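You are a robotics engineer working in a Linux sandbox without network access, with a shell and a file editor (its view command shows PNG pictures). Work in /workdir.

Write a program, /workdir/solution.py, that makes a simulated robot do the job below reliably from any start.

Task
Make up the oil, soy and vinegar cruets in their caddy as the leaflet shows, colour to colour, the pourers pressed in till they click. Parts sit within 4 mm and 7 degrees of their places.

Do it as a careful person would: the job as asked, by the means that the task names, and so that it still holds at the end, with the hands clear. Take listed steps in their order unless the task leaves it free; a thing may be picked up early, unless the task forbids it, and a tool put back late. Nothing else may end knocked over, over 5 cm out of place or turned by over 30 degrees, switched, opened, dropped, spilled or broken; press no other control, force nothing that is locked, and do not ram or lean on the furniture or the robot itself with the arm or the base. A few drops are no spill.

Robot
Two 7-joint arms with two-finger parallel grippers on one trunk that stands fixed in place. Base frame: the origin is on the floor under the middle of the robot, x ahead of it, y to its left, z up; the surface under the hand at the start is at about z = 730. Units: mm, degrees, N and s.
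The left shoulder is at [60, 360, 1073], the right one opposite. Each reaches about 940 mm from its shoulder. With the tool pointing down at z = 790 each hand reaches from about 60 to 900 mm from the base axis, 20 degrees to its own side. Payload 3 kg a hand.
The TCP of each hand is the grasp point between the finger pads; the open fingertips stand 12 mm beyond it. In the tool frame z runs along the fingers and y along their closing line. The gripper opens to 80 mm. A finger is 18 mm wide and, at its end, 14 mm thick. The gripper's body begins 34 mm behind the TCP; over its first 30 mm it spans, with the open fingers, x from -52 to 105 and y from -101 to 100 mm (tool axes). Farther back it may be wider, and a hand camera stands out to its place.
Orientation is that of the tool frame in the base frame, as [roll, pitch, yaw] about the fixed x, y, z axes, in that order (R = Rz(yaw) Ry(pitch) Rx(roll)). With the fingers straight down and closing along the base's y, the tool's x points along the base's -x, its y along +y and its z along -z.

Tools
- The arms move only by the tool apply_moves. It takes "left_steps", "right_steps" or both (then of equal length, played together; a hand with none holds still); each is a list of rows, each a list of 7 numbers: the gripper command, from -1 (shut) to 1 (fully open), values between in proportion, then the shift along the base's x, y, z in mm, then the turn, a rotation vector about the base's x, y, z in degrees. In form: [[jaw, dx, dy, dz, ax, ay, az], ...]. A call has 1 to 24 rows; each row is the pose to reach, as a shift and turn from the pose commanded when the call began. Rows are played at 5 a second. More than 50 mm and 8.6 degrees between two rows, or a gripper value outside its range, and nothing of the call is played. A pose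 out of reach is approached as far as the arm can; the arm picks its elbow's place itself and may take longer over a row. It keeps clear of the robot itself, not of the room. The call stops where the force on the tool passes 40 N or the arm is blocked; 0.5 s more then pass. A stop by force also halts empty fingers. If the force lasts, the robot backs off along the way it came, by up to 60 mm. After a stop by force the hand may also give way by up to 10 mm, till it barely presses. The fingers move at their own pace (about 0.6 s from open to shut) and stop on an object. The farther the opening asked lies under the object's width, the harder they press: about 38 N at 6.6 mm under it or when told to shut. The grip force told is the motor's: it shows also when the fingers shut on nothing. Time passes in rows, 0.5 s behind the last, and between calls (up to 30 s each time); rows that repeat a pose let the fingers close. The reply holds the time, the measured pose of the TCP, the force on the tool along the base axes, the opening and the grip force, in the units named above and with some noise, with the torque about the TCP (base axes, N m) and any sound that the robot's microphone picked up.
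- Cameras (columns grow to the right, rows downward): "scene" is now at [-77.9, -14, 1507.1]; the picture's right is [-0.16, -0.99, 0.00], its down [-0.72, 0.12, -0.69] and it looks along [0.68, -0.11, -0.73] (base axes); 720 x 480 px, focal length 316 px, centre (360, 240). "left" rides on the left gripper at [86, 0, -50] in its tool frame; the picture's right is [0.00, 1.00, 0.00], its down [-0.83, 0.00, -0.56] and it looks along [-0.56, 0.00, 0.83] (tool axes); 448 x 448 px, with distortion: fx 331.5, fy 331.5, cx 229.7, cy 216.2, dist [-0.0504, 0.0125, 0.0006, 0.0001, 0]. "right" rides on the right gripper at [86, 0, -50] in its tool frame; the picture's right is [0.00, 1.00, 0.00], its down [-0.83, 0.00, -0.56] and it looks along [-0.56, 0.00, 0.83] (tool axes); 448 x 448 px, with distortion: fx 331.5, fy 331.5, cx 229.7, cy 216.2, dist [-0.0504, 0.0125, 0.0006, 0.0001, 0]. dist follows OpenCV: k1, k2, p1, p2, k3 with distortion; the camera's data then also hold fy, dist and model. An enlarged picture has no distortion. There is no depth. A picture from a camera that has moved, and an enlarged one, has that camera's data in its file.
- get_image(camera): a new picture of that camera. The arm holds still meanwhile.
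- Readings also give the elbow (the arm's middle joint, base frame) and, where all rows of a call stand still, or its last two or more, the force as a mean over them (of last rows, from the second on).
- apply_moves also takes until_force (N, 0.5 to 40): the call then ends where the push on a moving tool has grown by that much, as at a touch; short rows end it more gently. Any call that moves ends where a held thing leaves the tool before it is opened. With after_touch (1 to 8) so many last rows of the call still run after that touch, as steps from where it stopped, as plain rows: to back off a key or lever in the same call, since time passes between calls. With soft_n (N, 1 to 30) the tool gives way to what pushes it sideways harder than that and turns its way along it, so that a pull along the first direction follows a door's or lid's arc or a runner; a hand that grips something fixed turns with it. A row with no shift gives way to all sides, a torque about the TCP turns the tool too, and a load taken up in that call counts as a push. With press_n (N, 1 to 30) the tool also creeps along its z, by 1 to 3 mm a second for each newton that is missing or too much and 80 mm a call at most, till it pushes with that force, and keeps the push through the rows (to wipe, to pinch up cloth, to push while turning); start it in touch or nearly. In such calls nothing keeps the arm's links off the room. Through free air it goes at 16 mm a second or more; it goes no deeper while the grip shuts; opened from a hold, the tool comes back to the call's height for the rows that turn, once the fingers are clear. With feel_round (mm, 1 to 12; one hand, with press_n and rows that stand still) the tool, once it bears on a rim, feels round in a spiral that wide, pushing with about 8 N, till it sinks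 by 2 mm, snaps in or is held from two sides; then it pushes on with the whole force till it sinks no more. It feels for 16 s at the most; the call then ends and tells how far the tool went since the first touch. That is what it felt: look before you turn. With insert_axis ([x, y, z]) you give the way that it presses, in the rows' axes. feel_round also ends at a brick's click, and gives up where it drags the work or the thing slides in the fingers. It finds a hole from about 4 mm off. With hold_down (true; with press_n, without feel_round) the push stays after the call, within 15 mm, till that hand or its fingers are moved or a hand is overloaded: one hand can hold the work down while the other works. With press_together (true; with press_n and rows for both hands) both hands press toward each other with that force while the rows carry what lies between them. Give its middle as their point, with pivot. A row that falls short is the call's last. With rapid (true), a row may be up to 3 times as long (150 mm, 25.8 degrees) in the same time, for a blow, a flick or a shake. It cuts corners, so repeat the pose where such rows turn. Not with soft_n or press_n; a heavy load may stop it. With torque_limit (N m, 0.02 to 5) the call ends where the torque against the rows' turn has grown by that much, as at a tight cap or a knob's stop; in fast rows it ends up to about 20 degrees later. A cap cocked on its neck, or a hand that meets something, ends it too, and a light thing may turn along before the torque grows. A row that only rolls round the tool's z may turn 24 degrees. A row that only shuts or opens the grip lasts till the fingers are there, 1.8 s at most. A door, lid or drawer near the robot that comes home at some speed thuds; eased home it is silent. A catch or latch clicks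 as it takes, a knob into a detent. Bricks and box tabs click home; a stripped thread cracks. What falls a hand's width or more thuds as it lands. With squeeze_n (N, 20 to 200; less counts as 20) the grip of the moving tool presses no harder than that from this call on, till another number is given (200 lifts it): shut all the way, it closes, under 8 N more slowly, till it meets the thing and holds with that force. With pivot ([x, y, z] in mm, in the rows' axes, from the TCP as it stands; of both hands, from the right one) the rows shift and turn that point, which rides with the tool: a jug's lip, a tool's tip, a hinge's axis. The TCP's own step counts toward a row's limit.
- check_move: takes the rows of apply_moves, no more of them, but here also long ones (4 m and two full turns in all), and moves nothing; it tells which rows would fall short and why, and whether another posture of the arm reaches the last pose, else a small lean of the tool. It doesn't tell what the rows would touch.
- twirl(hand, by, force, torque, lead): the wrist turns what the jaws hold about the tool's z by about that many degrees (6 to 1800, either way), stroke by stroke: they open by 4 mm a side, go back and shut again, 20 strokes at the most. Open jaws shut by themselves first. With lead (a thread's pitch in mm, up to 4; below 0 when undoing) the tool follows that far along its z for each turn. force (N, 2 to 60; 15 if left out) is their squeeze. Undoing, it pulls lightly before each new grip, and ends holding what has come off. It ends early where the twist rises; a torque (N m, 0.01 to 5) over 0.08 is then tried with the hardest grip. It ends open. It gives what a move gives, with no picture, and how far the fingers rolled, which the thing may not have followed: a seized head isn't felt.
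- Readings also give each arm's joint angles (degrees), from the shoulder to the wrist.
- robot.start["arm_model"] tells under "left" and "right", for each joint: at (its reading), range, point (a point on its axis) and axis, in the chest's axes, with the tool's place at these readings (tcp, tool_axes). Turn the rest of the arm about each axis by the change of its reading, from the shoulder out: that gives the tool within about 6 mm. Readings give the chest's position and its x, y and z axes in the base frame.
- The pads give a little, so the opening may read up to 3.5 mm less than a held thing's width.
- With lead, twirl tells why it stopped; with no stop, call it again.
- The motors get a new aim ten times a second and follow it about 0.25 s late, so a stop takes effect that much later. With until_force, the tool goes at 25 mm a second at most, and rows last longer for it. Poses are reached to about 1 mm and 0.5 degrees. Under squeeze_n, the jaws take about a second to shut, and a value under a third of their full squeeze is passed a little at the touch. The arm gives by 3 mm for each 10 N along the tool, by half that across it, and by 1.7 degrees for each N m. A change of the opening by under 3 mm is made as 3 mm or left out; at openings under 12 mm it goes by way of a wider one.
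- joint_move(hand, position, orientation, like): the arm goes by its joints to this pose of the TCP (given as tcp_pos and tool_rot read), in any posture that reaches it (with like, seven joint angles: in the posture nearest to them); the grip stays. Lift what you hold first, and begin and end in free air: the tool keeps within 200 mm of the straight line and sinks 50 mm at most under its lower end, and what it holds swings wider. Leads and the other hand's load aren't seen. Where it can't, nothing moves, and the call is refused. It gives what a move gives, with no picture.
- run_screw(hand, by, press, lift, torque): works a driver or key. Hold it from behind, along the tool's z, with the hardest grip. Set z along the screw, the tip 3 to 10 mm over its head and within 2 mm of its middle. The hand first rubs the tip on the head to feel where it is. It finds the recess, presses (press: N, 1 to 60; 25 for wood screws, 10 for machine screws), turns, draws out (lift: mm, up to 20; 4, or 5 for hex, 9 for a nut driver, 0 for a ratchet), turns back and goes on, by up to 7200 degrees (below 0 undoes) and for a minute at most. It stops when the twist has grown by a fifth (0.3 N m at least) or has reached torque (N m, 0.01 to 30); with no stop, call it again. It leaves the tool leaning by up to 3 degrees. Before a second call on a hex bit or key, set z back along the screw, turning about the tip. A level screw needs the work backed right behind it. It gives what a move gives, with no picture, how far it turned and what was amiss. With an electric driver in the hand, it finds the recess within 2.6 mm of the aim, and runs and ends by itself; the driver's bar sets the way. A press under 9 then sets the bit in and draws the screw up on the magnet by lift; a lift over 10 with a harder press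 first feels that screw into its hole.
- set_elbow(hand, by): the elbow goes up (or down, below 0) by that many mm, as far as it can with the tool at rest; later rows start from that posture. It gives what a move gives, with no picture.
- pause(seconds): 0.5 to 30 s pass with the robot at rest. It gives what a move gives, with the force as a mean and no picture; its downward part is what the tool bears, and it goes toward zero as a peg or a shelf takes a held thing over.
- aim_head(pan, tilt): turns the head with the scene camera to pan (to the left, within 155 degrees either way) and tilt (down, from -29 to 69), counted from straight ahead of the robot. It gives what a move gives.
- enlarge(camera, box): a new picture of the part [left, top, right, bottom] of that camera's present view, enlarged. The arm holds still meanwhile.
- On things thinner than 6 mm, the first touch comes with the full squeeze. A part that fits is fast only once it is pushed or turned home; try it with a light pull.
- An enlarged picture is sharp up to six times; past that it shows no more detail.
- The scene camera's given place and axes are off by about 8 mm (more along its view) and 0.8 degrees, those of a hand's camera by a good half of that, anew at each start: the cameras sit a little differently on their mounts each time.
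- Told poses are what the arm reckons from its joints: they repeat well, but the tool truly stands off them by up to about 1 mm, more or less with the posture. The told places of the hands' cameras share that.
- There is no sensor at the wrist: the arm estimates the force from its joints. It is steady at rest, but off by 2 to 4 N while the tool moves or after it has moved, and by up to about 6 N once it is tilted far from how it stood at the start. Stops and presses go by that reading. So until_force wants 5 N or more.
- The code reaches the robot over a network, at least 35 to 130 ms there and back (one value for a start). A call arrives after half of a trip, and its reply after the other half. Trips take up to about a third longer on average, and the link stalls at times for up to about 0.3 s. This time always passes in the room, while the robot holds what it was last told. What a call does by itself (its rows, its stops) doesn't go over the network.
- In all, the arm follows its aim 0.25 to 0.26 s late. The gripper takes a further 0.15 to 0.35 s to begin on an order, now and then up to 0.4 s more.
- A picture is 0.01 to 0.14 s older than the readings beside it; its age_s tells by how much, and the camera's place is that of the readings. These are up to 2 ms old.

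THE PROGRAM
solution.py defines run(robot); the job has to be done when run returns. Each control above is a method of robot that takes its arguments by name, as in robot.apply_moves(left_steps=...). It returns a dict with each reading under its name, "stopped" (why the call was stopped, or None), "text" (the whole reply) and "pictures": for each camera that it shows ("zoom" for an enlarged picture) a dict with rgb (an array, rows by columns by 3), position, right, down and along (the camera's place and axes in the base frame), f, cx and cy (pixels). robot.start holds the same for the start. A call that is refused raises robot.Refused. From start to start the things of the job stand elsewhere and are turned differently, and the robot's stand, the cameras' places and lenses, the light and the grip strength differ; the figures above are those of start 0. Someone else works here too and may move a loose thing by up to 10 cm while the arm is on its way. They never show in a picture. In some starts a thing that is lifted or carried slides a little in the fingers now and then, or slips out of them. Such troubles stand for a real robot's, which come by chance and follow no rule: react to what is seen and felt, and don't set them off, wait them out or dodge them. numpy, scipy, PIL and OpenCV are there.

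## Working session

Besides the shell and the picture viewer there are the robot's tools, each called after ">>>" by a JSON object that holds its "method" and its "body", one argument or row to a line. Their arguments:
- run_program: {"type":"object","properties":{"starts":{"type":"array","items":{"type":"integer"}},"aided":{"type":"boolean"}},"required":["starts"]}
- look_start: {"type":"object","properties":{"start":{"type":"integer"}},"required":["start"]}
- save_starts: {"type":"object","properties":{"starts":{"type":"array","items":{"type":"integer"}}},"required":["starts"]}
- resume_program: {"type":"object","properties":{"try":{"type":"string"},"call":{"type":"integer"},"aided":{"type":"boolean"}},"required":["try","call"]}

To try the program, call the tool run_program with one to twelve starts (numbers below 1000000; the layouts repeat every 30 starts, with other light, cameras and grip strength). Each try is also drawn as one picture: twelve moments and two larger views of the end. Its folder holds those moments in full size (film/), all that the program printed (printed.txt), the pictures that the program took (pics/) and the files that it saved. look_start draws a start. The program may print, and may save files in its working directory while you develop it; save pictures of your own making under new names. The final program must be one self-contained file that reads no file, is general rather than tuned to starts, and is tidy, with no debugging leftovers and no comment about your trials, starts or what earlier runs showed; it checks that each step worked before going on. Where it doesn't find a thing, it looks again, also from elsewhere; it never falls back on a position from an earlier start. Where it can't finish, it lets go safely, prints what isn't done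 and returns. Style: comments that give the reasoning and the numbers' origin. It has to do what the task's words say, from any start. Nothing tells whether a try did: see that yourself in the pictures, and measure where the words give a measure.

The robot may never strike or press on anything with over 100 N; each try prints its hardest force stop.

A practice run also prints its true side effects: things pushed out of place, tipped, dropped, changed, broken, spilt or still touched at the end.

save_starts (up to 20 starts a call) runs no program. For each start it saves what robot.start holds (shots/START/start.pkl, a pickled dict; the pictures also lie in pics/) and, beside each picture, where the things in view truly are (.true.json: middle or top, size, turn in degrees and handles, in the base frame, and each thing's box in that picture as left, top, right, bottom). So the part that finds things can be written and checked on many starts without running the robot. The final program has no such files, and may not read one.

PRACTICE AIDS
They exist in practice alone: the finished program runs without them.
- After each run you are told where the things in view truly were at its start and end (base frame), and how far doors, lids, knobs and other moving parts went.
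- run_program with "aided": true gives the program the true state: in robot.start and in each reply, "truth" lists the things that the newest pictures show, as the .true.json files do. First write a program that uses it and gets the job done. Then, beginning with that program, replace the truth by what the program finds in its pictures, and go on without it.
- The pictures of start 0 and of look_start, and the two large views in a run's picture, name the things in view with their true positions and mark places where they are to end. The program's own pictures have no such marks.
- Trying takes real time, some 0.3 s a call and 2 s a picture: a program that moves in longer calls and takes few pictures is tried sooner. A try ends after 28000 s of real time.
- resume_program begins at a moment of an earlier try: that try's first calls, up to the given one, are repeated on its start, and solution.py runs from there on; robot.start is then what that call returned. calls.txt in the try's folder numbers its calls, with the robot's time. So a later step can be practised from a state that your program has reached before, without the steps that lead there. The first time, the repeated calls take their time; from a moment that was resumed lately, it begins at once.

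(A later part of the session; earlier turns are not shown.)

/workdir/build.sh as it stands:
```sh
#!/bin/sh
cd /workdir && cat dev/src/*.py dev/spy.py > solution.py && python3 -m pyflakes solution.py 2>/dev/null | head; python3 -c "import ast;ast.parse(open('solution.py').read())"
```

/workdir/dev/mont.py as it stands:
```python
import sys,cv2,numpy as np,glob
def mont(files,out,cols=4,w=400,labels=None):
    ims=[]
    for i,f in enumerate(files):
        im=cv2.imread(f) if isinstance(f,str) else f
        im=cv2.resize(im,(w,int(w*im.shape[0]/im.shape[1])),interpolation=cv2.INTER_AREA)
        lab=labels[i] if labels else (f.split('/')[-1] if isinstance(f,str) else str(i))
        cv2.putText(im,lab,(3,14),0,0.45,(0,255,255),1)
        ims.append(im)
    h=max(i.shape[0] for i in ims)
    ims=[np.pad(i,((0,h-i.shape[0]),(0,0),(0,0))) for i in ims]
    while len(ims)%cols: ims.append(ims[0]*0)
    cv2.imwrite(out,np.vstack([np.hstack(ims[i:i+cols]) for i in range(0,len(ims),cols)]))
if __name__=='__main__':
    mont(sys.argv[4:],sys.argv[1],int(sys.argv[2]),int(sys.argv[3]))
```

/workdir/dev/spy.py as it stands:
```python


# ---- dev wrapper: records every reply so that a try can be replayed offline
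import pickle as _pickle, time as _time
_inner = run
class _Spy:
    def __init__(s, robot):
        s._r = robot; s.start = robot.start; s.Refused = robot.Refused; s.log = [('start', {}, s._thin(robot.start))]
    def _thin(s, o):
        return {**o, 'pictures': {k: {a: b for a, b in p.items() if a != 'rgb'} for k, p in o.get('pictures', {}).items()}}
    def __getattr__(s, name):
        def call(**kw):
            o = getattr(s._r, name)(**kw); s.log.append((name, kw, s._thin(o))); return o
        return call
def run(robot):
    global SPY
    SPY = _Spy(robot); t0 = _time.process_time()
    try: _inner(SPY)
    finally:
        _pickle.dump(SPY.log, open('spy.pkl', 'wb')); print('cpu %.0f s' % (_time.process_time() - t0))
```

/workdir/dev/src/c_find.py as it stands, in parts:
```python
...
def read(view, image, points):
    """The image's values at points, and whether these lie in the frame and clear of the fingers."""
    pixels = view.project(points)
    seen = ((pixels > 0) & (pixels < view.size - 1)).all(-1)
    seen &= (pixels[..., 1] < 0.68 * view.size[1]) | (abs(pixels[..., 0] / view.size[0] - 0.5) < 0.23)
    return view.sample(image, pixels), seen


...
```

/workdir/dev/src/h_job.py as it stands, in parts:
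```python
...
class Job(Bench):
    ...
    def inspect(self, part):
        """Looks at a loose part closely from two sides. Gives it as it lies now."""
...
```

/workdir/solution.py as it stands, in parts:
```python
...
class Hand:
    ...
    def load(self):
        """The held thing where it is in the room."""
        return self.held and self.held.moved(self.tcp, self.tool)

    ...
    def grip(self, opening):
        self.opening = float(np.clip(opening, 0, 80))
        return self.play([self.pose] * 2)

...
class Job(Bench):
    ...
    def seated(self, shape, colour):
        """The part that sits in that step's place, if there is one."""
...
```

View /workdir/runs/013_start0/film.png

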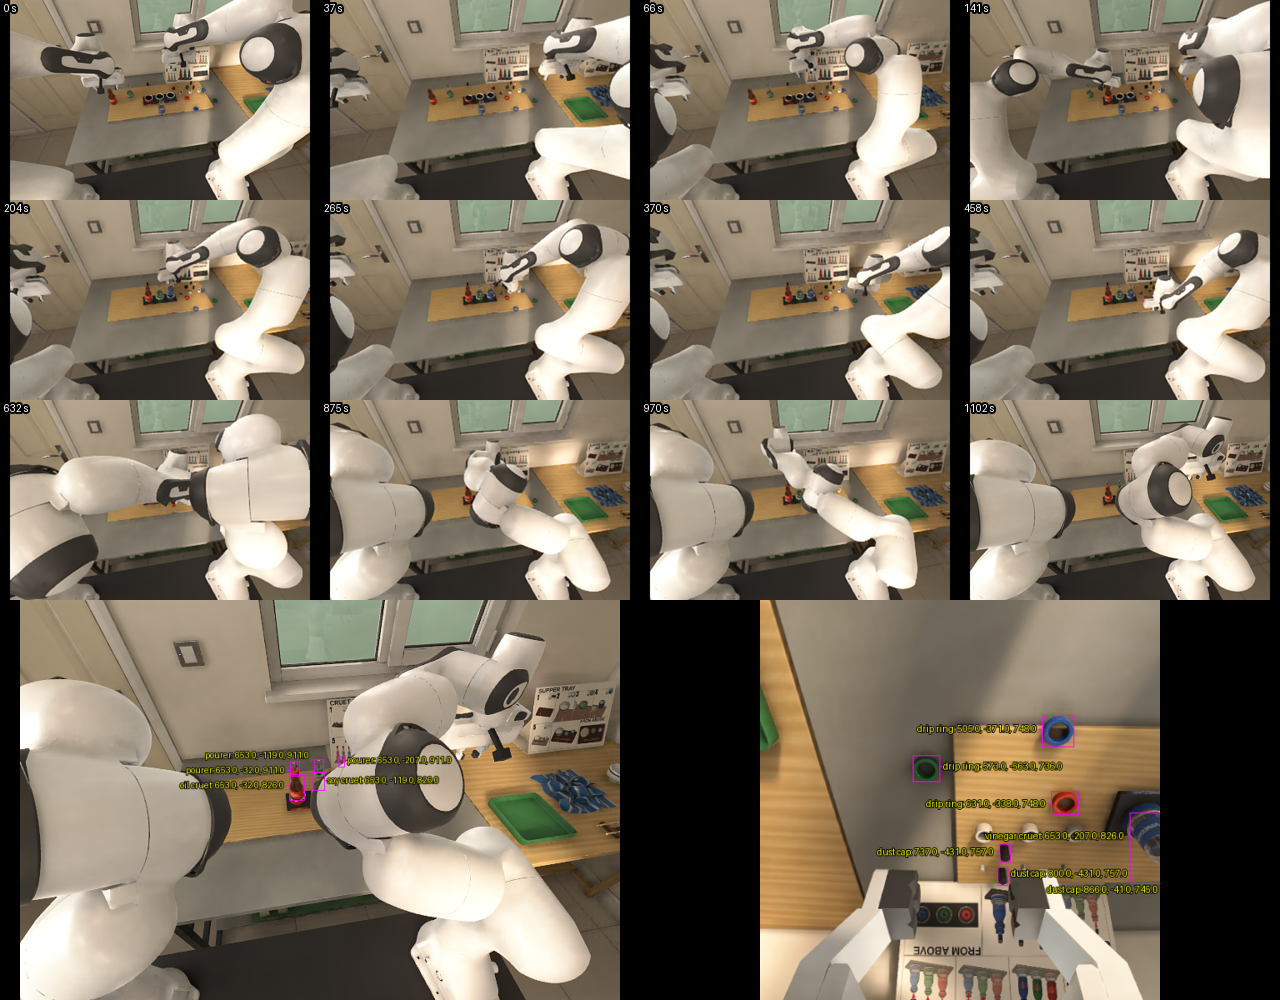

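```bash
cd /workdir && grep -v "flip\|found" runs/013_start0/printed.txt | sed 's/stopped in row \([0-9]*\) (\([a-z]*\) hand): the force on the tool changed by as much as was asked; the commanded pose now lies on the row.s line, as far along as the tool got/STOP\1/' | cut -c1-420 | awk '/red pourer: kind 1/{f=1} f' | head -80; tail -3 runs/013_start0/calls.txt | cut -c1-200; ls runs/013_start0/pics | wc -l
```

```text
red pourer: kind 1 right cost 3.7 open 24.8 held [-42.1    0.    20.83] [ 0.94  0.   -0.34] pose [ 435.18 -176.27  751.58   19.75   -0.04   89.88]
  hover 0.75 [ 0.29 -0.84  0.01]
  down None [-0.17  0.31  0.81] [-0.5  0.3 -1.2]
  width 8.0 8.8
  place [ 387.04 -160.    730.  ] [ 391.28 -155.76  776.57  -49.49   49.49   45.  ]
  gauge 0.16 [0.24 0.01 0.5 ] 2.3 force [ 2.3 -0.9  0.8]
  in None [ 0.34 -0.62  0.34] [ 2.6 -1.2  4.5] {}
  after 0.82 [ 0.94  1.13 -3.01] tilt 0.9
  inspect red pourer 0.74 [ 387.24 -158.95  762.01] [-0. -0.  1.] moved [0.2  1.05 0.01]
red pourer: kind 0 left cost 0.5 open 24.8 held [ 0.  0. 44.] [ 0.  0. -1.] pose [ 387.24 -158.95  774.01    0.     -0.01  -45.  ]
  hover 0.66 [0.15 0.37 0.04]
  down None [ 0.01 -0.42 -0.25] [0.1 0.8 0.3]
  width 9.0 8.8
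  place [650.67 -30.85 874.11] [650.97 -30.97 917.86  -0.01   0.1  -30.  ]
  gauge 0.83 [ 0.12  0.04 -0.21] 0.8 force [-0.2  0.9 -0.7]
  host 0.80 [ 1.63 -1.57  0.03]
  in STOP12 [ 0.19 -0.18  6.83] [ 0.1  0.  -0.3] {}
  press STOP16 [ 0.89 -0.28  5.73] [-1.8  0.3  0.6] , tilt: [-9.2, 46.6]
heard: snap
STOP16 ["left joints allow a turn about the tool's z of", 'heard', 'stopped in row 16 (left hand)']
  after 0.60 [-0.38  0.47  5.01] tilt 0.1
  inspect green pourer 0.75 [ 762.02 -376.09  758.3 ] [ 0.88 -0.48 -0.01] moved [-1.42  0.11  0.2 ]
green pourer: kind 2 right cost 5.4 open 24.8 held [42.   0.   5.3] [-1.  0. -0.] pose [ 770.83 -380.89  763.54    0.16    0.29  -28.56]
  hover 0.81 [-0.16  0.27  0.03]
  down None [0.53 0.31 0.13] [ 0.   0.1 -0.1]
  width 8.0 8.8
  place [ 437.04 -128.    746.35] [ 437.04 -170.41  751.61    0.07    0.    -90.  ]
  gauge 0.83 [-0.35 -0.34 -0.43] 0.1 force [-0.2  0.6 -0.1]
  in STOP4 [0.13 0.57 0.15] [ 0.4  0.5 -1. ] {}
  after 0.80 [-0.48  0.26 -0.27] tilt 90.7
  inspect green pourer 0.81 [ 436.21 -160.42  745.77] [ 0. -1.  0.] moved [-0.83 -0.42 -0.58]
green pourer: kind 1 right cost 3.7 open 24.8 held [-42.1    0.    20.83] [ 0.94  0.   -0.34] pose [ 436.24 -175.1   750.96   19.93    0.04   90.13]
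  hover 0.75 [ 0.26 -0.45  0.07]
  down None [-0.1  -0.45  0.07] [-1.5  0.9 -1.1]
  width 8.0 8.8
  place [ 387.04 -160.    730.  ] [ 390.91 -156.13  776.72  -49.81   49.81   45.  ]
  gauge 0.23 [0.04 0.01 0.08] 0.3 force [ 3.4 -0.7  0.6]
  in None [-0.22 -0.17  0.16] [ 1.4 -0.1  4.4] {}
  after 0.83 [-0.15  0.49 -2.3 ] tilt 0.4
  inspect green pourer 0.76 [ 386.29 -159.89  762.  ] [-0.  0.  1.] moved [-0.74  0.11  0.  ]
green pourer: kind 0 right cost 0.5 open 24.8 held [ 0.  0. 44.] [ 0.  0. -1.] pose [ 386.29 -159.89  774.     -0.     -0.01   30.  ]
  hover 0.78 [-0.46 -0.36  0.03]
  down None [-0.03 -0.34  0.27] [0.5 0.6 0. ]
  width 9.0 8.8
  place [ 650.95 -118.4   873.98] [ 650.82 -118.42  918.25   -0.09    0.28   15.  ]
  gauge 0.83 [0.34 0.58 0.14] 0.6 force [-0.1  0.3 -1.9]
  host 0.77 [ 0.86 -0.24  0.01]
  in STOP14 [0.84 0.15 6.1 ] [-0.5  0.3  0.9] {}
  press STOP16 [0.94 0.75 5.  ] [ 1.   0.4 -0.1] , tilt: [-9.2, 46.6]
heard: snap
STOP16 ["right joints allow a turn about the tool's z of", 'heard', 'stopped in row 16 (right hand)']
  after 0.77 [-0.74 -0.35  4.51] tilt 0.5
  inspect blue pourer 0.10 [ 669.52 -503.87  760.63] [-0.98 -0.13 -0.16] moved [-0.37 -0.64  1.11]
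SETBACK the blue pourer does not look right from close by
SETBACK the blue pourer had to be searched for
  inspect blue pourer 0.79 [ 667.5  -496.03  759.02] [-1.   -0.1   0.01] moved [-1.42 -0.21  0.86]
blue pourer: kind 1 right cost 4.0 open 24.8 held [-42.1    0.    20.83] [ 0.94  0.   -0.34] pose [ 652.96 -497.43  764.42    1.84  -19.06    5.5 ]
  hover 0.65 [-1.92 -0.06 -0.12]
  down None [ 0.15  0.18 -0.3 ] [-0.9  1.2 -1.7]
  width 8.0 8.8
  place [ 387.04 -240.    730.  ] [ 391.72 -241.26  776.54   18.12   67.64  -15.  ]
  gauge 0.04 [0.   0.01 0.02] 0.7 force [1.8 0.8 0.6]
  in STOP4 [0.13 0.13 3.3 ] [1.1 0.6 1. ] {}
  after 0.88 [-0.43  0.49 -0.21] tilt 0.1
  inspect blue pourer 0.75 [ 385.29 -239.71  762.01] [-0. -0.  1.] moved [-1.75  0.29  0.01]
blue pourer: kind 0 right cost 1.5 open 24.8 held [ 0.  0. 44.] [ 0.  0. -1.] pose [ 385.28 -239.71  774.01    0.     -0.     15.  ]
  hover 0.72 [-0.53 -0.31  0.05]
  down None [ 0.44 -0.38  0.05] [ 0.5  0.6 -0.2]
  width 9.2 8.8
  place [ 651.7 -206.5  873.9] [ 652.19 -206.39  917.85   -0.02    0.2    15.  ]
  gauge 0.84 [-0.07  0.49 -0.18] 0.8 force [-0.5  1.5  0. ]
  host 0.83 [0.13 0.19 0.01]
  in STOP12 [ 0.79 -0.09  6.53] [0.3 1.3 0.7] {}
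  press STOP15 [ 1.09 -0.29  5.53] [-1.   0.6  2.4] , tilt: [-9.2, 46.6]
heard: snap
STOP15 ["right joints allow a turn about the tool's z of", 'heard', 'stopped in row 15 (right hand)']
  after 0.75 [-0.67 -0.59  5.19] tilt 0.7
  inspect black cap 0.87 [864.48 -40.55 745.49] [ 0. -0.  1.] moved [ 1.54  0.23 -0.02]
SETBACK there is no way to take the black cap
  inspect black cap 0.86 [864.65 -40.6  745.49] [ 0. -0.  1.] moved [ 0.17 -0.05  0.01]
741 1097.9 s apply_moves
742 1099.3 s apply_moves
743 1102.2 s apply_moves
528
```

```bash
cd /workdir
python3 - <<'E'
import pickle,numpy as np
np.set_printoptions(precision=0,suppress=True,linewidth=200)
log=pickle.load(open('runs/013_start0/spy.pkl','rb'))
last={}
for i,(n,kw,o) in enumerate(log):
    if n!='apply_moves': continue
    for h in ('left','right'):
        if h+'_steps' in kw:
            j=kw[h+'_steps'][0][0]
            if j==-1 and last.get(h)!=-1: print(i,h,'shut',o[h+'_width'],o[h+'_grip_force'],np.array(o[h+'_tcp_pos']),np.array(o[h+'_joint angles']))
            last[h]=j
    if o.get('heard'): print(i,'heard',o['heard'])
print(log[100][2]['text'])
E
```

```text
62 left shut 26.5 37.7 [678. 246. 877.] [-27.  36.  40. 108. -31.  47.  15.]
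85 left shut 26.5 37.9 [706. 113. 876.] [-11.  46.  39.  92. -33.  55.  24.]
108 right shut 26.2 38.1 [ 509. -110.  876.] [-30.  25.  57. 133. -34.  38.  23.]
131 right shut 19.5 35.9 [ 631. -341.  760.] [-36.  44.  36. 117. -46.  34.  18.]
147 right shut 19.2 37.9 [ 631. -340.  758.] [-37.  45.  37. 117. -48.  34.  18.]
163 right shut 19.2 38.0 [ 630. -340.  759.] [-38.  45.  38. 117. -49.  35.  19.]
180 right shut 19.2 38.1 [ 630. -339.  760.] [-38.  45.  38. 117. -50.  36.  20.]
196 right shut 19.2 37.8 [ 630. -338.  760.] [-39.  45.  39. 117. -50.  35.  20.]
211 right shut 19.2 37.7 [ 573. -561.  746.] [-51.  40.  26. 122. -40.  27.  66.]
226 right shut 19.2 38.4 [ 574. -561.  747.] [-52.  40.  27. 121. -40.  28.  66.]
240 right shut 19.2 37.9 [ 573. -562.  748.] [-54.  41.  29. 121. -42.  28.  67.]
255 right shut 19.2 37.9 [ 573. -562.  746.] [-54.  41.  29. 121. -43.  28.  68.]
269 right shut 19.2 38.3 [ 572. -562.  747.] [-56.  42.  30. 121. -44.  28.  69.]
284 right shut 19.2 37.9 [ 504. -372.  759.] [-52.  34.  41. 140. -61.  25.  42.]
298 right shut 19.2 38.0 [ 504. -371.  759.] [-52.  34.  40. 140. -61.  24.  42.]
312 right shut 19.2 38.0 [ 503. -370.  760.] [-51.  34.  40. 140. -61.  25.  42.]
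327 right shut 19.5 37.7 [ 505. -369.  759.] [-132.  -33.  142.  142.   34.   19.   86.]
342 right shut 19.5 35.0 [ 503. -370.  759.] [-134.  -33.  142.  140.   59.   23.  -14.]
359 right shut 8.0 37.9 [ 775. -240.  764.] [-139.  -67.  136.   77.   51.   56.  -29.]
383 right shut 8.0 37.8 [ 435. -177.  752.] [ -98.  -38.  129.  144.   96.   44. -142.]
405 left shut 9.0 38.0 [ 387. -159.  774.] [-84. -48. 141. 108.  46.  41. -16.]
414 heard snap
430 right shut 8.0 37.8 [ 771. -380.  764.] [-144.  -70.  128.   80.   59.   60.   -0.]
453 right shut 8.0 37.7 [ 436. -176.  751.] [ -97.  -39.  128.  143.   97.   45. -141.]
475 right shut 9.0 38.1 [ 386. -161.  774.] [-63. -55. 112. 149.  88.  50. -54.]
484 heard snap
535 right shut 8.0 38.0 [ 651. -498.  764.] [-132.  -69.  118.  116.  103.   50.  -78.]
557 right shut 9.2 37.9 [ 385. -240.  774.] [-66. -62. 109. 155.  95.  58. -52.]
566 heard snap
676 right shut 10.8 38.2 [ 736. -432.  766.] [-139.  -74.  118.   89.   72.   64.  -25.]
692 right shut 10.8 38.1 [ 735. -432.  766.] [-139.  -75.  118.   89.   72.   64.  -25.]
707 right shut 11.0 38.2 [ 736. -432.  766.] [-139.  -74.  119.   89.   71.   63.  -40.]
723 right shut 11.0 37.8 [ 735. -431.  766.] [-139.  -75.  118.   89.   72.   64.  -40.]
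738 right shut 11.0 38.1 [ 735. -431.  766.] [-139.  -74.  118.   89.   71.   63.  -55.]
1.72 times; it has an f, cx and cy of its own
```

```bash
cd /workdir && cat > solution.py <<'E'
import numpy as np
def run(robot):
    np.set_printoptions(precision=1, suppress=True, linewidth=160)
    z = robot.start['right_tcp_pos'][2]
    ring = z < 762
    print('keys', [k for k in robot.start if 'right' not in k and 'left' not in k], robot.start['right_width'], z)
    def mv(w, dz=0, n=2, **kw):
        o = robot.apply_moves(right_steps=[[w/40-1, 0, 0, dz, 0, 0, 0]]*n, **kw)
        return o
    box = [164, 270, 294, 400]
    if ring: mv(57, -3)
    for w in ((42, 41, 40, 39, 38, 36, 30) if ring else (18, 17, 16, 15, 14, 12)):
        mv(57 if ring else 33)
        o = mv(w)
        o2 = robot.pause(seconds=0.5)
        print(w, o['right_width'], o['right_grip_force'], o2['right_width'], o2['right_grip_force'])
        robot.enlarge(camera='right', box=box)
    mv(57 if ring else 33)
    o = mv(39.5 if ring else 15.5)
    o = mv(39.5 if ring else 15.5, 40)
    print('lifted', o['right_width'], o['right_grip_force'])
    robot.enlarge(camera='right', box=box)
    for _ in range(3): o = mv(39.5 if ring else 15.5, 40)
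    print(o['right_joint angles'], o['right_elbow'], o['t'])
    o = robot.set_elbow(hand='right', by=300)
    print(o['right_joint angles'], o['right_elbow'], o['right_tcp_pos'], o['t'], o['stopped'], o['text'][-300:])
    o = robot.set_elbow(hand='right', by=300)
    print(o['right_joint angles'], o['right_elbow'], o['right_tcp_pos'], o['t'], o['stopped'], o['text'][-300:])
    robot.enlarge(camera='right', box=box)
E
```

```text
(no output)
```

>>> {"method": "resume_program", "body": {
  "try": "runs/013_start0",
  "call": 130
}}

```text
start 0: the program ran to its end; ended at 268 s after 39 calls; force stops 0; side effects: cr oil ring is still touched; picture: runs/014_start0/film.png
truly, at the start (base frame, mm): oil cruet middle [680.0, 246.0, 812.0], turned 144.0 degrees; drip ring middle [632.0, -342.0, 748.0], turned -77.0 degrees; dust cap middle [866.0, -41.0, 745.0], turned 12.0 degrees; soy cruet middle [708.0, 112.0, 812.0], turned -147.0 degrees; drip ring middle [574.0, -563.0, 736.0], turned -165.0 degrees; dust cap middle [800.0, -431.0, 757.0], turned 66.0 degrees; vinegar cruet middle [511.0, -111.0, 812.0], turned 104.0 degrees; drip ring middle [505.0, -373.0, 748.0], turned 159.0 degrees; dust cap middle [737.0, -433.0, 757.0], turned -75.0 degrees; pourer middle [770.0, -253.0, 758.0], turned -165.0 degrees; pourer middle [759.0, -385.0, 758.0], turned 152.0 degrees; pourer middle [671.0, -505.0, 758.0], turned 6.0 degrees; bottle caddy middle [653.0, -120.0, 762.0], turned -90.0 degrees; long bamboo board middle [673.0, -120.0, 745.0], turned -90.0 degrees
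truly, at the end (base frame, mm): oil cruet middle [653.0, -32.0, 826.0], turned 129.0 degrees; drip ring middle [632.0, -341.0, 904.0], turned -78.0 degrees; dust cap middle [866.0, -41.0, 745.0], turned 12.0 degrees; soy cruet middle [653.0, -120.0, 826.0], turned -177.0 degrees; drip ring middle [574.0, -563.0, 736.0], turned -165.0 degrees; dust cap middle [800.0, -431.0, 757.0], turned 66.0 degrees; vinegar cruet middle [653.0, -207.0, 826.0], turned 89.0 degrees; drip ring middle [505.0, -373.0, 748.0], turned 159.0 degrees; dust cap middle [737.0, -433.0, 757.0], turned -75.0 degrees; pourer middle [767.0, -243.0, 759.0], turned 105.0 degrees; pourer middle [763.0, -377.0, 758.0], turned 63.0 degrees; pourer middle [670.0, -496.0, 758.0], turned 96.0 degrees; bottle caddy middle [653.0, -120.0, 762.0], turned -90.0 degrees; long bamboo board middle [673.0, -120.0, 745.0], turned -90.0 degrees; cruet leaflet middle [943.0, -420.0, 863.0], turned -90.0 degrees
keys ['stopped', 'text', 't', 'chest position', 'chest axes', 'head pan, tilt', 'pictures', 'arm_model'] 57.2 759.4
42 42.2 0.0 42.2 0.1
41 41.2 0.1 41.2 0.1
40 39.8 0.6 39.8 0.4
39 39.0 1.0 39.0 1.1
38 38.2 0.5 38.2 0.8
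36 37.5 1.8 35.5 1.2
30 30.5 3.6 30.5 3.4
lifted 39.8 1.2
[-49.7, 26.2, 53.4, 121.1, -29.5, 46.3, 6.9] [228.8, -456.8, 1334.9] 265.6
[-30.2, 18.8, 32.8, 122.1, -15.0, 42.7, -2.8] [227.0, -405.8, 1349.9] [631.3, -340.2, 916.3] 266.9 None ht_joint angles: [-30.2, 18.8, 32.8, 122.1, -15.0, 42.7, -2.8]
right_elbow: [227.0, -405.8, 1349.9]
right hand out of reach, approached as far as the arm can: row 1
chest position: [-0.0, 0.2, 1073.0]
chest axes: [[1.0, 0.0, 0.0], [0.0, 1.0, -0.0001], [0.0, 0.0001, 1.0]]
head pan, tilt: [-9.2, 46.6]
[-30.2, 18.8, 32.8, 122.1, -15.1, 42.7, -2.7] [227.0, -405.8, 1349.9] [631.1, -340.3, 916.0] 267.8 None 0.5
right_joint angles: [-30.2, 18.8, 32.8, 122.1, -15.1, 42.7, -2.7]
right_elbow: [227.0, -405.8, 1349.9]
right hand out of reach, approached as far as the arm can: row 1
chest position: [-0.0, 0.1, 1073.0]
chest axes: [[1.0, 0.0, 0.0], [0.0, 1.0, 0.0], [0.0, 0.0, 1.0]]
head pan, tilt: [-9.2, 46.6]
```

```bash
cd /workdir && ls runs/014_start0/pics | head -30; python3 - <<'E'
import glob,cv2,sys
sys.path.insert(0,'dev')
from mont import mont
import inspect; print(inspect.getsource(mont))
E
```

```text
160_zoom.json
160_zoom.png
164_zoom.json
164_zoom.png
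169_zoom.json
169_zoom.png
173_zoom.json
173_zoom.png
177_zoom.json
177_zoom.png
181_zoom.json
181_zoom.png
186_zoom.json
186_zoom.png
190_zoom.json
190_zoom.png
196_zoom.json
196_zoom.png
def mont(files,out,cols=4,w=400,labels=None):
    ims=[]
    for i,f in enumerate(files):
        im=cv2.imread(f) if isinstance(f,str) else f
        im=cv2.resize(im,(w,int(w*im.shape[0]/im.shape[1])),interpolation=cv2.INTER_AREA)
        lab=labels[i] if labels else (f.split('/')[-1] if isinstance(f,str) else str(i))
        cv2.putText(im,lab,(3,14),0,0.45,(0,255,255),1)
        ims.append(im)
    h=max(i.shape[0] for i in ims)
    ims=[np.pad(i,((0,h-i.shape[0]),(0,0),(0,0))) for i in ims]
    while len(ims)%cols: ims.append(ims[0]*0)
    cv2.imwrite(out,np.vstack([np.hstack(ims[i:i+cols]) for i in range(0,len(ims),cols)]))
```

```bash
cd /workdir && python3 - <<'E'
import glob,cv2,sys
sys.path.insert(0,'dev')
from mont import mont
f=sorted(glob.glob('runs/014_start0/pics/*.png'))
mont(f[1:],'/tmp/m.png',4,300,['41','40','39','38','36','30','lift','high'])
E
```

```text
(no output)
```

View /tmp/m.png

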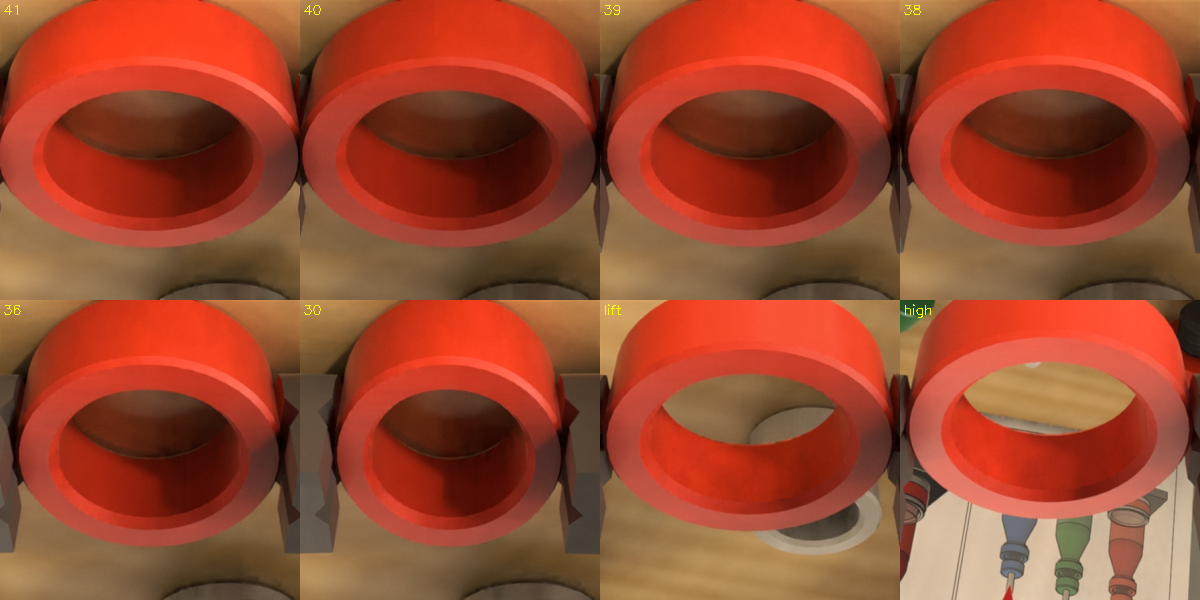

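```bash
cd /workdir && cat > solution.py <<'E'
import numpy as np
def run(robot):
    np.set_printoptions(precision=1, suppress=True, linewidth=160)
    S = {'p': np.array(robot.start['right_tcp_pos'])}
    def go(w, p, step=40, **kw):
        d = np.array(p, float) - S['p']; n = int(np.ceil(np.linalg.norm(d) / step)) or 1
        rows = [[w/40-1, *(d*k/n), 0, 0, 0] for k in list(range(1, n+1)) + ([] if kw else [n])]
        o = robot.apply_moves(right_steps=rows, **kw); S['p'] = np.array(o['right_tcp_pos'])
        print(w, S['p'], o['right_width'], o['right_grip_force'], o['right_wrist_force'], bool(o['stopped']), o.get('heard'))
        return o
    box = [140, 220, 320, 400]
    z = lambda: robot.enlarge(camera='right', box=box)
    x, y, _ = S['p']
    W = 32
    go(57, [x, y, 756.5]); go(W, S['p']); z()
    go(W, [x, y, 930]); z()
    go(W, [652.2, -31, 930]); go(W, [652.2, -31, 916]); z()
    go(W, [652.2, -31, 887], 2, until_force=8); z()
    robot.pause(seconds=2)
    go(52, S['p']); z()
    go(52, [652.2, -31, 930]); z()
E
```

```text
(no output)
```

>>> {"method": "resume_program", "body": {
  "try": "runs/013_start0",
  "call": 130
}}

```text
start 0: the program ran to its end; ended at 245 s after 15 calls; force stops 0; side effects: none; picture: runs/015_start0/film.png
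truly, at the start (base frame, mm): oil cruet middle [680.0, 246.0, 812.0], turned 144.0 degrees; drip ring middle [632.0, -342.0, 748.0], turned -77.0 degrees; dust cap middle [866.0, -41.0, 745.0], turned 12.0 degrees; soy cruet middle [708.0, 112.0, 812.0], turned -147.0 degrees; drip ring middle [574.0, -563.0, 736.0], turned -165.0 degrees; dust cap middle [800.0, -431.0, 757.0], turned 66.0 degrees; vinegar cruet middle [511.0, -111.0, 812.0], turned 104.0 degrees; drip ring middle [505.0, -373.0, 748.0], turned 159.0 degrees; dust cap middle [737.0, -433.0, 757.0], turned -75.0 degrees; pourer middle [770.0, -253.0, 758.0], turned -165.0 degrees; pourer middle [759.0, -385.0, 758.0], turned 152.0 degrees; pourer middle [671.0, -505.0, 758.0], turned 6.0 degrees; bottle caddy middle [653.0, -120.0, 762.0], turned -90.0 degrees; long bamboo board middle [673.0, -120.0, 745.0], turned -90.0 degrees
truly, at the end (base frame, mm): oil cruet middle [653.0, -32.0, 826.0], turned 129.0 degrees; drip ring middle [656.0, -25.0, 895.0], turned -90.0 degrees; dust cap middle [866.0, -41.0, 745.0], turned 12.0 degrees; soy cruet middle [653.0, -120.0, 826.0], turned -177.0 degrees; drip ring middle [574.0, -563.0, 736.0], turned -165.0 degrees; dust cap middle [800.0, -431.0, 757.0], turned 66.0 degrees; vinegar cruet middle [653.0, -207.0, 826.0], turned 89.0 degrees; drip ring middle [505.0, -373.0, 748.0], turned 159.0 degrees; dust cap middle [737.0, -433.0, 757.0], turned -75.0 degrees; pourer middle [763.0, -377.0, 758.0], turned 63.0 degrees; pourer middle [670.0, -497.0, 758.0], turned 96.0 degrees; bottle caddy middle [653.0, -120.0, 762.0], turned -90.0 degrees; long bamboo board middle [673.0, -120.0, 745.0], turned -90.0 degrees
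57 [ 631.2 -340.8  755.7] 57.2 0.1 [0.2, -0.8, -0.6] False None
32 [ 631.6 -339.8  756.4] 30.8 3.2 [-0.4, -0.3, -0.7] False None
32 [ 631.  -340.8  929.9] 30.8 3.4 [-0.1, -1.0, -2.1] False None
32 [651.7 -31.7 929.2] 30.8 3.5 [-0.7, -1.0, -2.0] False None
32 [652.3 -30.2 916.2] 30.8 3.3 [0.0, -0.3, -0.9] False None
32 [652.6 -30.  903. ] 31.5 6.4 [1.1, 0.0, -0.1] True None
52 [652.3 -30.9 902.8] 51.5 0.1 [0.6, 0.6, -1.7] False None
52 [652.7 -30.6 930.1] 51.5 0.0 [0.3, 1.2, -1.0] False None
```

```bash
cd /workdir && python3 - <<'E'
import glob,cv2,sys
sys.path.insert(0,'dev')
from mont import mont
f=sorted(glob.glob('runs/015_start0/pics/*.png'))
mont(f,'/tmp/m.png',3,380,['grip','lift','over','down','open','up'])
E
```

```text
(no output)
```

View /tmp/m.png

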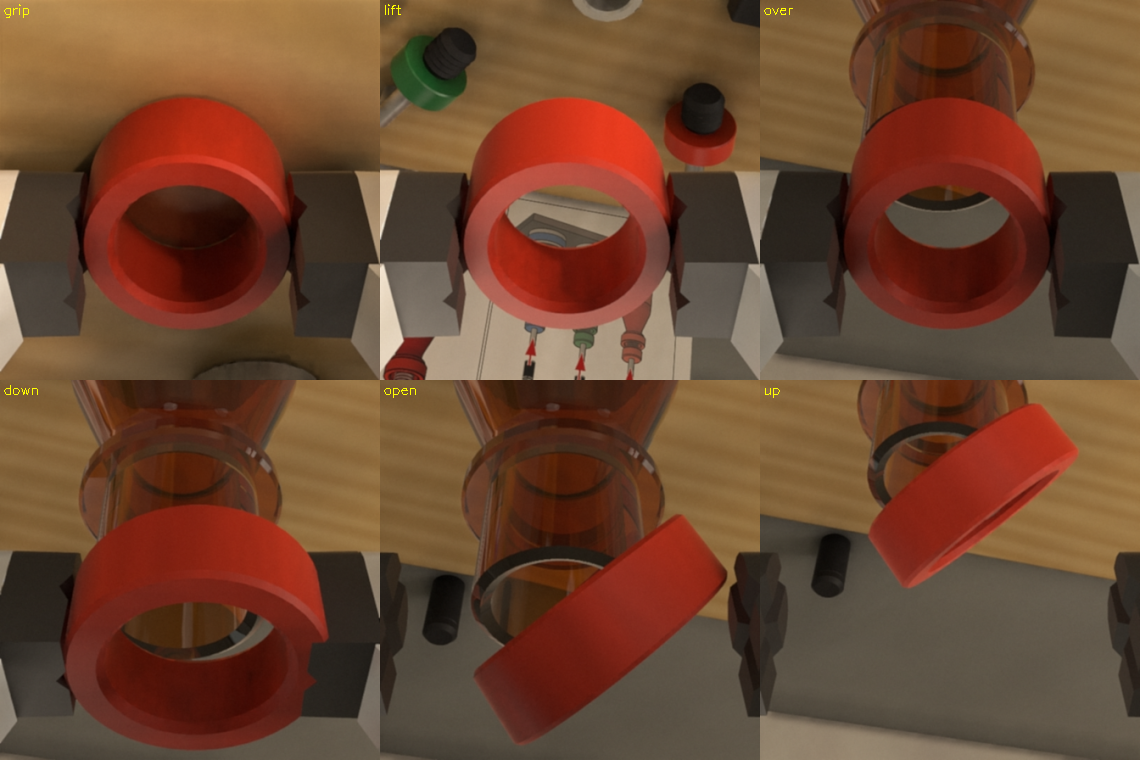

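```bash
cd /workdir && python3 - <<'E'
s=open('solution.py').read()
i=s.index("    W = 32")
s=s[:i]+'''    W = 32
    go(57, [x, y, 756.5]); go(W, S['p'])
    go(W, [x, y, 930])
    X, Y = 652.4, -32.0
    go(W, [X, Y, 930]); go(W, [X, Y, 914]); z()
    for W in (39, 36, 33):
        go(W, [X, Y, 914]); z()
        o = go(W, [X, Y, 892], 2, until_force=6); z()
        if o['stopped']: break
        go(W, [X, Y, 914], 3)
    go(48, S['p']); z()
'''
open('solution.py','w').write(s)
E
```

```text
(no output)
```

>>> {"method": "resume_program", "body": {
  "try": "runs/013_start0",
  "call": 130
}}

```text
start 0: the program ran to its end; ended at 242 s after 12 calls; force stops 0; side effects: none; picture: runs/016_start0/film.png
truly, at the start (base frame, mm): oil cruet middle [680.0, 246.0, 812.0], turned 144.0 degrees; drip ring middle [632.0, -342.0, 748.0], turned -77.0 degrees; dust cap middle [866.0, -41.0, 745.0], turned 12.0 degrees; soy cruet middle [708.0, 112.0, 812.0], turned -147.0 degrees; drip ring middle [574.0, -563.0, 736.0], turned -165.0 degrees; dust cap middle [800.0, -431.0, 757.0], turned 66.0 degrees; vinegar cruet middle [511.0, -111.0, 812.0], turned 104.0 degrees; drip ring middle [505.0, -373.0, 748.0], turned 159.0 degrees; dust cap middle [737.0, -433.0, 757.0], turned -75.0 degrees; pourer middle [770.0, -253.0, 758.0], turned -165.0 degrees; pourer middle [759.0, -385.0, 758.0], turned 152.0 degrees; pourer middle [671.0, -505.0, 758.0], turned 6.0 degrees; bottle caddy middle [653.0, -120.0, 762.0], turned -90.0 degrees; long bamboo board middle [673.0, -120.0, 745.0], turned -90.0 degrees
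truly, at the end (base frame, mm): oil cruet middle [653.0, -32.0, 826.0], turned 129.0 degrees; drip ring middle [653.0, -31.0, 882.0], turned -80.0 degrees; dust cap middle [866.0, -41.0, 745.0], turned 12.0 degrees; soy cruet middle [653.0, -120.0, 826.0], turned -177.0 degrees; drip ring middle [574.0, -563.0, 736.0], turned -165.0 degrees; dust cap middle [800.0, -431.0, 757.0], turned 66.0 degrees; vinegar cruet middle [653.0, -207.0, 826.0], turned 89.0 degrees; drip ring middle [505.0, -373.0, 748.0], turned 159.0 degrees; dust cap middle [737.0, -433.0, 757.0], turned -75.0 degrees; pourer middle [763.0, -377.0, 758.0], turned 63.0 degrees; pourer middle [670.0, -497.0, 758.0], turned 96.0 degrees; bottle caddy middle [653.0, -120.0, 762.0], turned -90.0 degrees; long bamboo board middle [673.0, -120.0, 745.0], turned -90.0 degrees
57 [ 631.2 -340.8  755.7] 57.2 0.1 [0.2, -0.7, -0.7] False None
32 [ 631.2 -340.5  756.1] 30.5 3.5 [0.5, -1.3, -1.3] False None
32 [ 630.9 -340.   929.8] 30.5 3.3 [0.3, -0.6, -1.9] False None
32 [652.6 -31.8 930. ] 30.5 3.1 [-0.7, -0.7, -1.7] False None
32 [652.6 -32.5 914.6] 30.5 3.7 [-0.3, 0.1, -0.8] False None
39 [652.7 -32.6 913.6] 39.5 0.1 [0.2, 0.6, -1.9] False None
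39 [652.8 -31.  900.4] 39.5 0.1 [0.7, 0.4, -1.5] True None
48 [652.8 -31.  900.4] 48.5 0.1 [0.9, 0.4, -1.8] False None
```

```bash
cd /workdir && cat > dev/show.py <<'E'
import glob,cv2,sys,os
sys.path.insert(0,'/workdir/dev')
from mont import mont
d=sys.argv[1]; cols=int(sys.argv[2]) if len(sys.argv)>2 else 4; w=int(sys.argv[3]) if len(sys.argv)>3 else 300
f=sorted(glob.glob(glob.glob(f'/workdir/runs/{d}*')[0]+'/pics/*.png'),key=lambda f:int(os.path.basename(f).split('_')[0]))
if len(sys.argv)>4: f=eval('f['+sys.argv[4]+']')
mont(f,'/tmp/m.png',cols,w)
E
python3 dev/show.py 016
```

```text
(no output)
```

View /tmp/m.png

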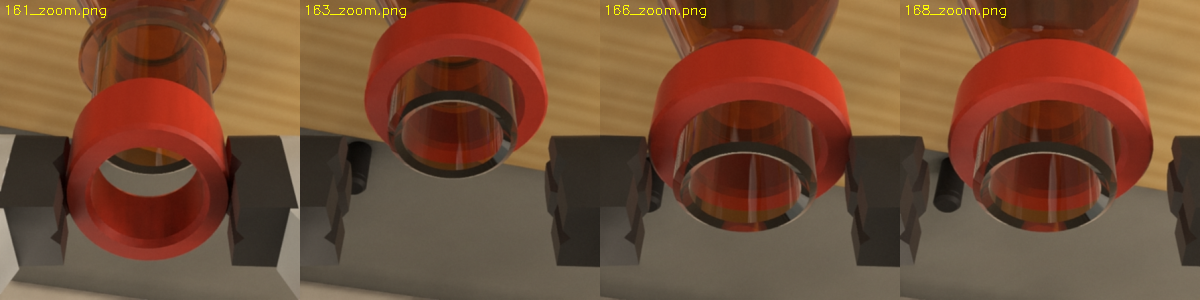

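```bash
cd /workdir && python3 - <<'E'
s=open('solution.py').read()
i=s.index("    W = 32")
s=s[:i]+'''    W = 36.5
    go(57, [x, y, 756.5]); go(W, S['p']); z()
    go(W, [x, y, 930])
    X, Y = 652.4, -32.0
    go(W, [X, Y, 930]); go(W, [X, Y, 914]); z()
    for W in (36.5, 33, 29):
        go(W, [X, Y, 914]); z()
        o = go(W, [X, Y, 893], 2, until_force=6); z()
        if o['stopped']: break
        go(W, [X, Y, 914], 3)
    go(48, S['p']); z()
'''
open('solution.py','w').write(s)
E
```

```text
(no output)
```

>>> {"method": "resume_program", "body": {
  "try": "runs/013_start0",
  "call": 130
}}

```text
start 0: the program ran to its end; ended at 255 s after 23 calls; force stops 0; side effects: cr oil ring is still touched; picture: runs/017_start0/film.png
truly, at the start (base frame, mm): oil cruet middle [680.0, 246.0, 812.0], turned 144.0 degrees; drip ring middle [632.0, -342.0, 748.0], turned -77.0 degrees; dust cap middle [866.0, -41.0, 745.0], turned 12.0 degrees; soy cruet middle [708.0, 112.0, 812.0], turned -147.0 degrees; drip ring middle [574.0, -563.0, 736.0], turned -165.0 degrees; dust cap middle [800.0, -431.0, 757.0], turned 66.0 degrees; vinegar cruet middle [511.0, -111.0, 812.0], turned 104.0 degrees; drip ring middle [505.0, -373.0, 748.0], turned 159.0 degrees; dust cap middle [737.0, -433.0, 757.0], turned -75.0 degrees; pourer middle [770.0, -253.0, 758.0], turned -165.0 degrees; pourer middle [759.0, -385.0, 758.0], turned 152.0 degrees; pourer middle [671.0, -505.0, 758.0], turned 6.0 degrees; bottle caddy middle [653.0, -120.0, 762.0], turned -90.0 degrees; long bamboo board middle [673.0, -120.0, 745.0], turned -90.0 degrees
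truly, at the end (base frame, mm): oil cruet middle [653.0, -32.0, 826.0], turned 129.0 degrees; drip ring middle [655.0, -27.0, 895.0], turned -71.0 degrees; dust cap middle [866.0, -41.0, 745.0], turned 12.0 degrees; soy cruet middle [653.0, -120.0, 826.0], turned -177.0 degrees; drip ring middle [574.0, -563.0, 736.0], turned -165.0 degrees; dust cap middle [800.0, -431.0, 757.0], turned 66.0 degrees; vinegar cruet middle [653.0, -207.0, 826.0], turned 89.0 degrees; drip ring middle [505.0, -373.0, 748.0], turned 159.0 degrees; dust cap middle [737.0, -433.0, 757.0], turned -75.0 degrees; pourer middle [763.0, -377.0, 758.0], turned 63.0 degrees; pourer middle [670.0, -497.0, 758.0], turned 96.0 degrees; bottle caddy middle [653.0, -120.0, 762.0], turned -90.0 degrees; long bamboo board middle [673.0, -120.0, 745.0], turned -90.0 degrees
57 [ 631.2 -340.8  755.7] 57.2 0.1 [0.2, -0.8, -0.6] False None
36.5 [ 631.2 -340.7  755.8] 36.5 1.7 [0.1, -0.7, -0.6] False None
36.5 [ 631.3 -339.6  930.6] 36.5 0.8 [-0.1, -1.4, -2.2] False None
36.5 [652.5 -32.3 929.6] 36.5 1.6 [-0.4, -0.1, -1.7] False None
36.5 [652.5 -32.2 914. ] 36.5 1.0 [-0.6, 0.2, -0.5] False None
36.5 [652.6 -32.2 914.2] 36.5 0.8 [-0.7, 0.3, -0.5] False None
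36.5 [651.9 -31.7 893.4] 36.5 1.1 [0.6, 0.6, -1.3] False None
36.5 [651.9 -32.7 913.2] 36.5 1.1 [-0.2, -0.1, -3.4] False None
33 [652.4 -31.4 914.2] 32.0 2.6 [-0.1, 0.0, -2.4] False None
33 [652.7 -32.  894. ] 32.0 2.5 [-0.4, -0.5, 1.8] False None
33 [652.4 -32.3 912.8] 32.0 3.0 [-0.6, 0.0, -1.8] False None
29 [652.1 -32.2 913.9] 29.2 3.5 [-0.1, 1.0, -1.8] False None
29 [652.3 -31.9 894. ] 29.2 4.7 [0.1, 2.0, 1.0] True None
48 [652.3 -31.9 894. ] 48.2 0.2 [0.1, 2.0, -0.8] False None
```

```bash
cd /workdir && python3 dev/show.py 017 5 240
```

```text
(no output)
```

View /tmp/m.png

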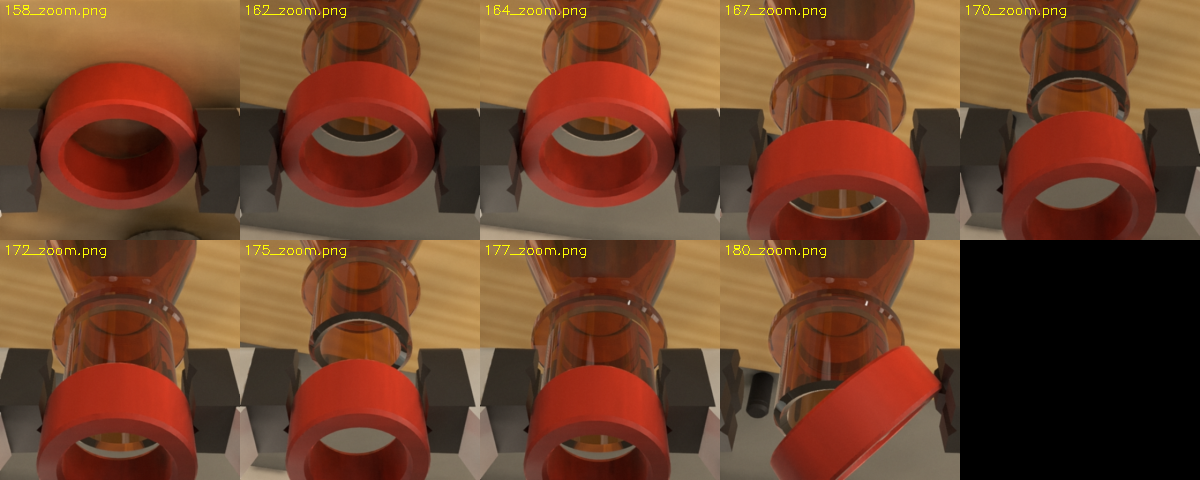

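```bash
cd /workdir && python3 - <<'E'
s=open('solution.py').read()
i=s.index("    W = 36.5")
s=s[:i]+'''    box[:] = [110, 190, 350, 430]
    ty = np.array([-0.259, 0.966, 0]); o = 15.65 * ty
    go(57, [x, y, 790]); go(16.5, [x, y, 775] + o); z()
    go(16.5, [x, y, 759] + o, 3, until_force=6); z()
    go(0, S['p']); z()
    go(0, [x, y, 930] + o)
    X, Y = 652.4 + 1.0, -32.0 - 1.2
    go(0, [X, Y, 930] + o); go(0, [X, Y, 917] + o); z()
    go(0, [X, Y, 904] + o, 2, until_force=6); z()
    go(16, S['p']); z()
    go(16, [X, Y, 930] + o); z()
'''
open('solution.py','w').write(s)
E
```

```text
(no output)
```

>>> {"method": "resume_program", "body": {
  "try": "runs/013_start0",
  "call": 130
}}

```text
start 0: the program ran to its end; ended at 244 s after 17 calls; force stops 0; side effects: none; picture: runs/018_start0/film.png
truly, at the start (base frame, mm): oil cruet middle [680.0, 246.0, 812.0], turned 144.0 degrees; drip ring middle [632.0, -342.0, 748.0], turned -77.0 degrees; dust cap middle [866.0, -41.0, 745.0], turned 12.0 degrees; soy cruet middle [708.0, 112.0, 812.0], turned -147.0 degrees; drip ring middle [574.0, -563.0, 736.0], turned -165.0 degrees; dust cap middle [800.0, -431.0, 757.0], turned 66.0 degrees; vinegar cruet middle [511.0, -111.0, 812.0], turned 104.0 degrees; drip ring middle [505.0, -373.0, 748.0], turned 159.0 degrees; dust cap middle [737.0, -433.0, 757.0], turned -75.0 degrees; pourer middle [770.0, -253.0, 758.0], turned -165.0 degrees; pourer middle [759.0, -385.0, 758.0], turned 152.0 degrees; pourer middle [671.0, -505.0, 758.0], turned 6.0 degrees; bottle caddy middle [653.0, -120.0, 762.0], turned -90.0 degrees; long bamboo board middle [673.0, -120.0, 745.0], turned -90.0 degrees
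truly, at the end (base frame, mm): oil cruet middle [653.0, -32.0, 826.0], turned 129.0 degrees; drip ring middle [653.0, -31.0, 882.0], turned -82.0 degrees; dust cap middle [866.0, -41.0, 745.0], turned 12.0 degrees; soy cruet middle [653.0, -120.0, 826.0], turned -177.0 degrees; drip ring middle [574.0, -563.0, 736.0], turned -165.0 degrees; dust cap middle [800.0, -431.0, 757.0], turned 66.0 degrees; vinegar cruet middle [653.0, -207.0, 826.0], turned 89.0 degrees; drip ring middle [505.0, -373.0, 748.0], turned 159.0 degrees; dust cap middle [737.0, -433.0, 757.0], turned -75.0 degrees; pourer middle [763.0, -377.0, 758.0], turned 63.0 degrees; pourer middle [670.0, -497.0, 758.0], turned 96.0 degrees; bottle caddy middle [653.0, -120.0, 762.0], turned -90.0 degrees; long bamboo board middle [673.0, -120.0, 745.0], turned -90.0 degrees
57 [ 630.8 -340.2  789.5] 57.2 0.1 [-0.5, 1.7, -0.7] False None
16.5 [ 626.9 -325.7  774.9] 17.2 0.0 [-0.3, -1.8, -1.3] False None
16.5 [ 627.6 -325.3  759.1] 17.2 0.1 [-0.4, -0.6, -1.7] False None
0 [ 627.6 -325.2  759.1] 8.0 38.3 [-0.4, -0.6, -1.7] False None
0 [ 626.9 -325.5  929.9] 8.0 37.3 [-0.5, 0.1, -2.4] False None
0 [649.8 -18.  930.2] 8.0 37.8 [0.2, 0.6, -1.4] False None
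0 [649.1 -18.2 917.3] 8.0 38.3 [-0.4, 0.7, -0.9] False None
0 [649.4 -17.9 912.8] 8.0 37.6 [1.1, 1.5, -2.0] True None
16 [649.5 -17.9 912.8] 16.0 0.0 [1.1, 1.5, -1.9] False None
16 [648.9 -18.5 930.2] 16.0 0.2 [-0.8, 0.1, -2.1] False None
```

```bash
cd /workdir && python3 dev/show.py 018 4 300
```

```text
(no output)
```

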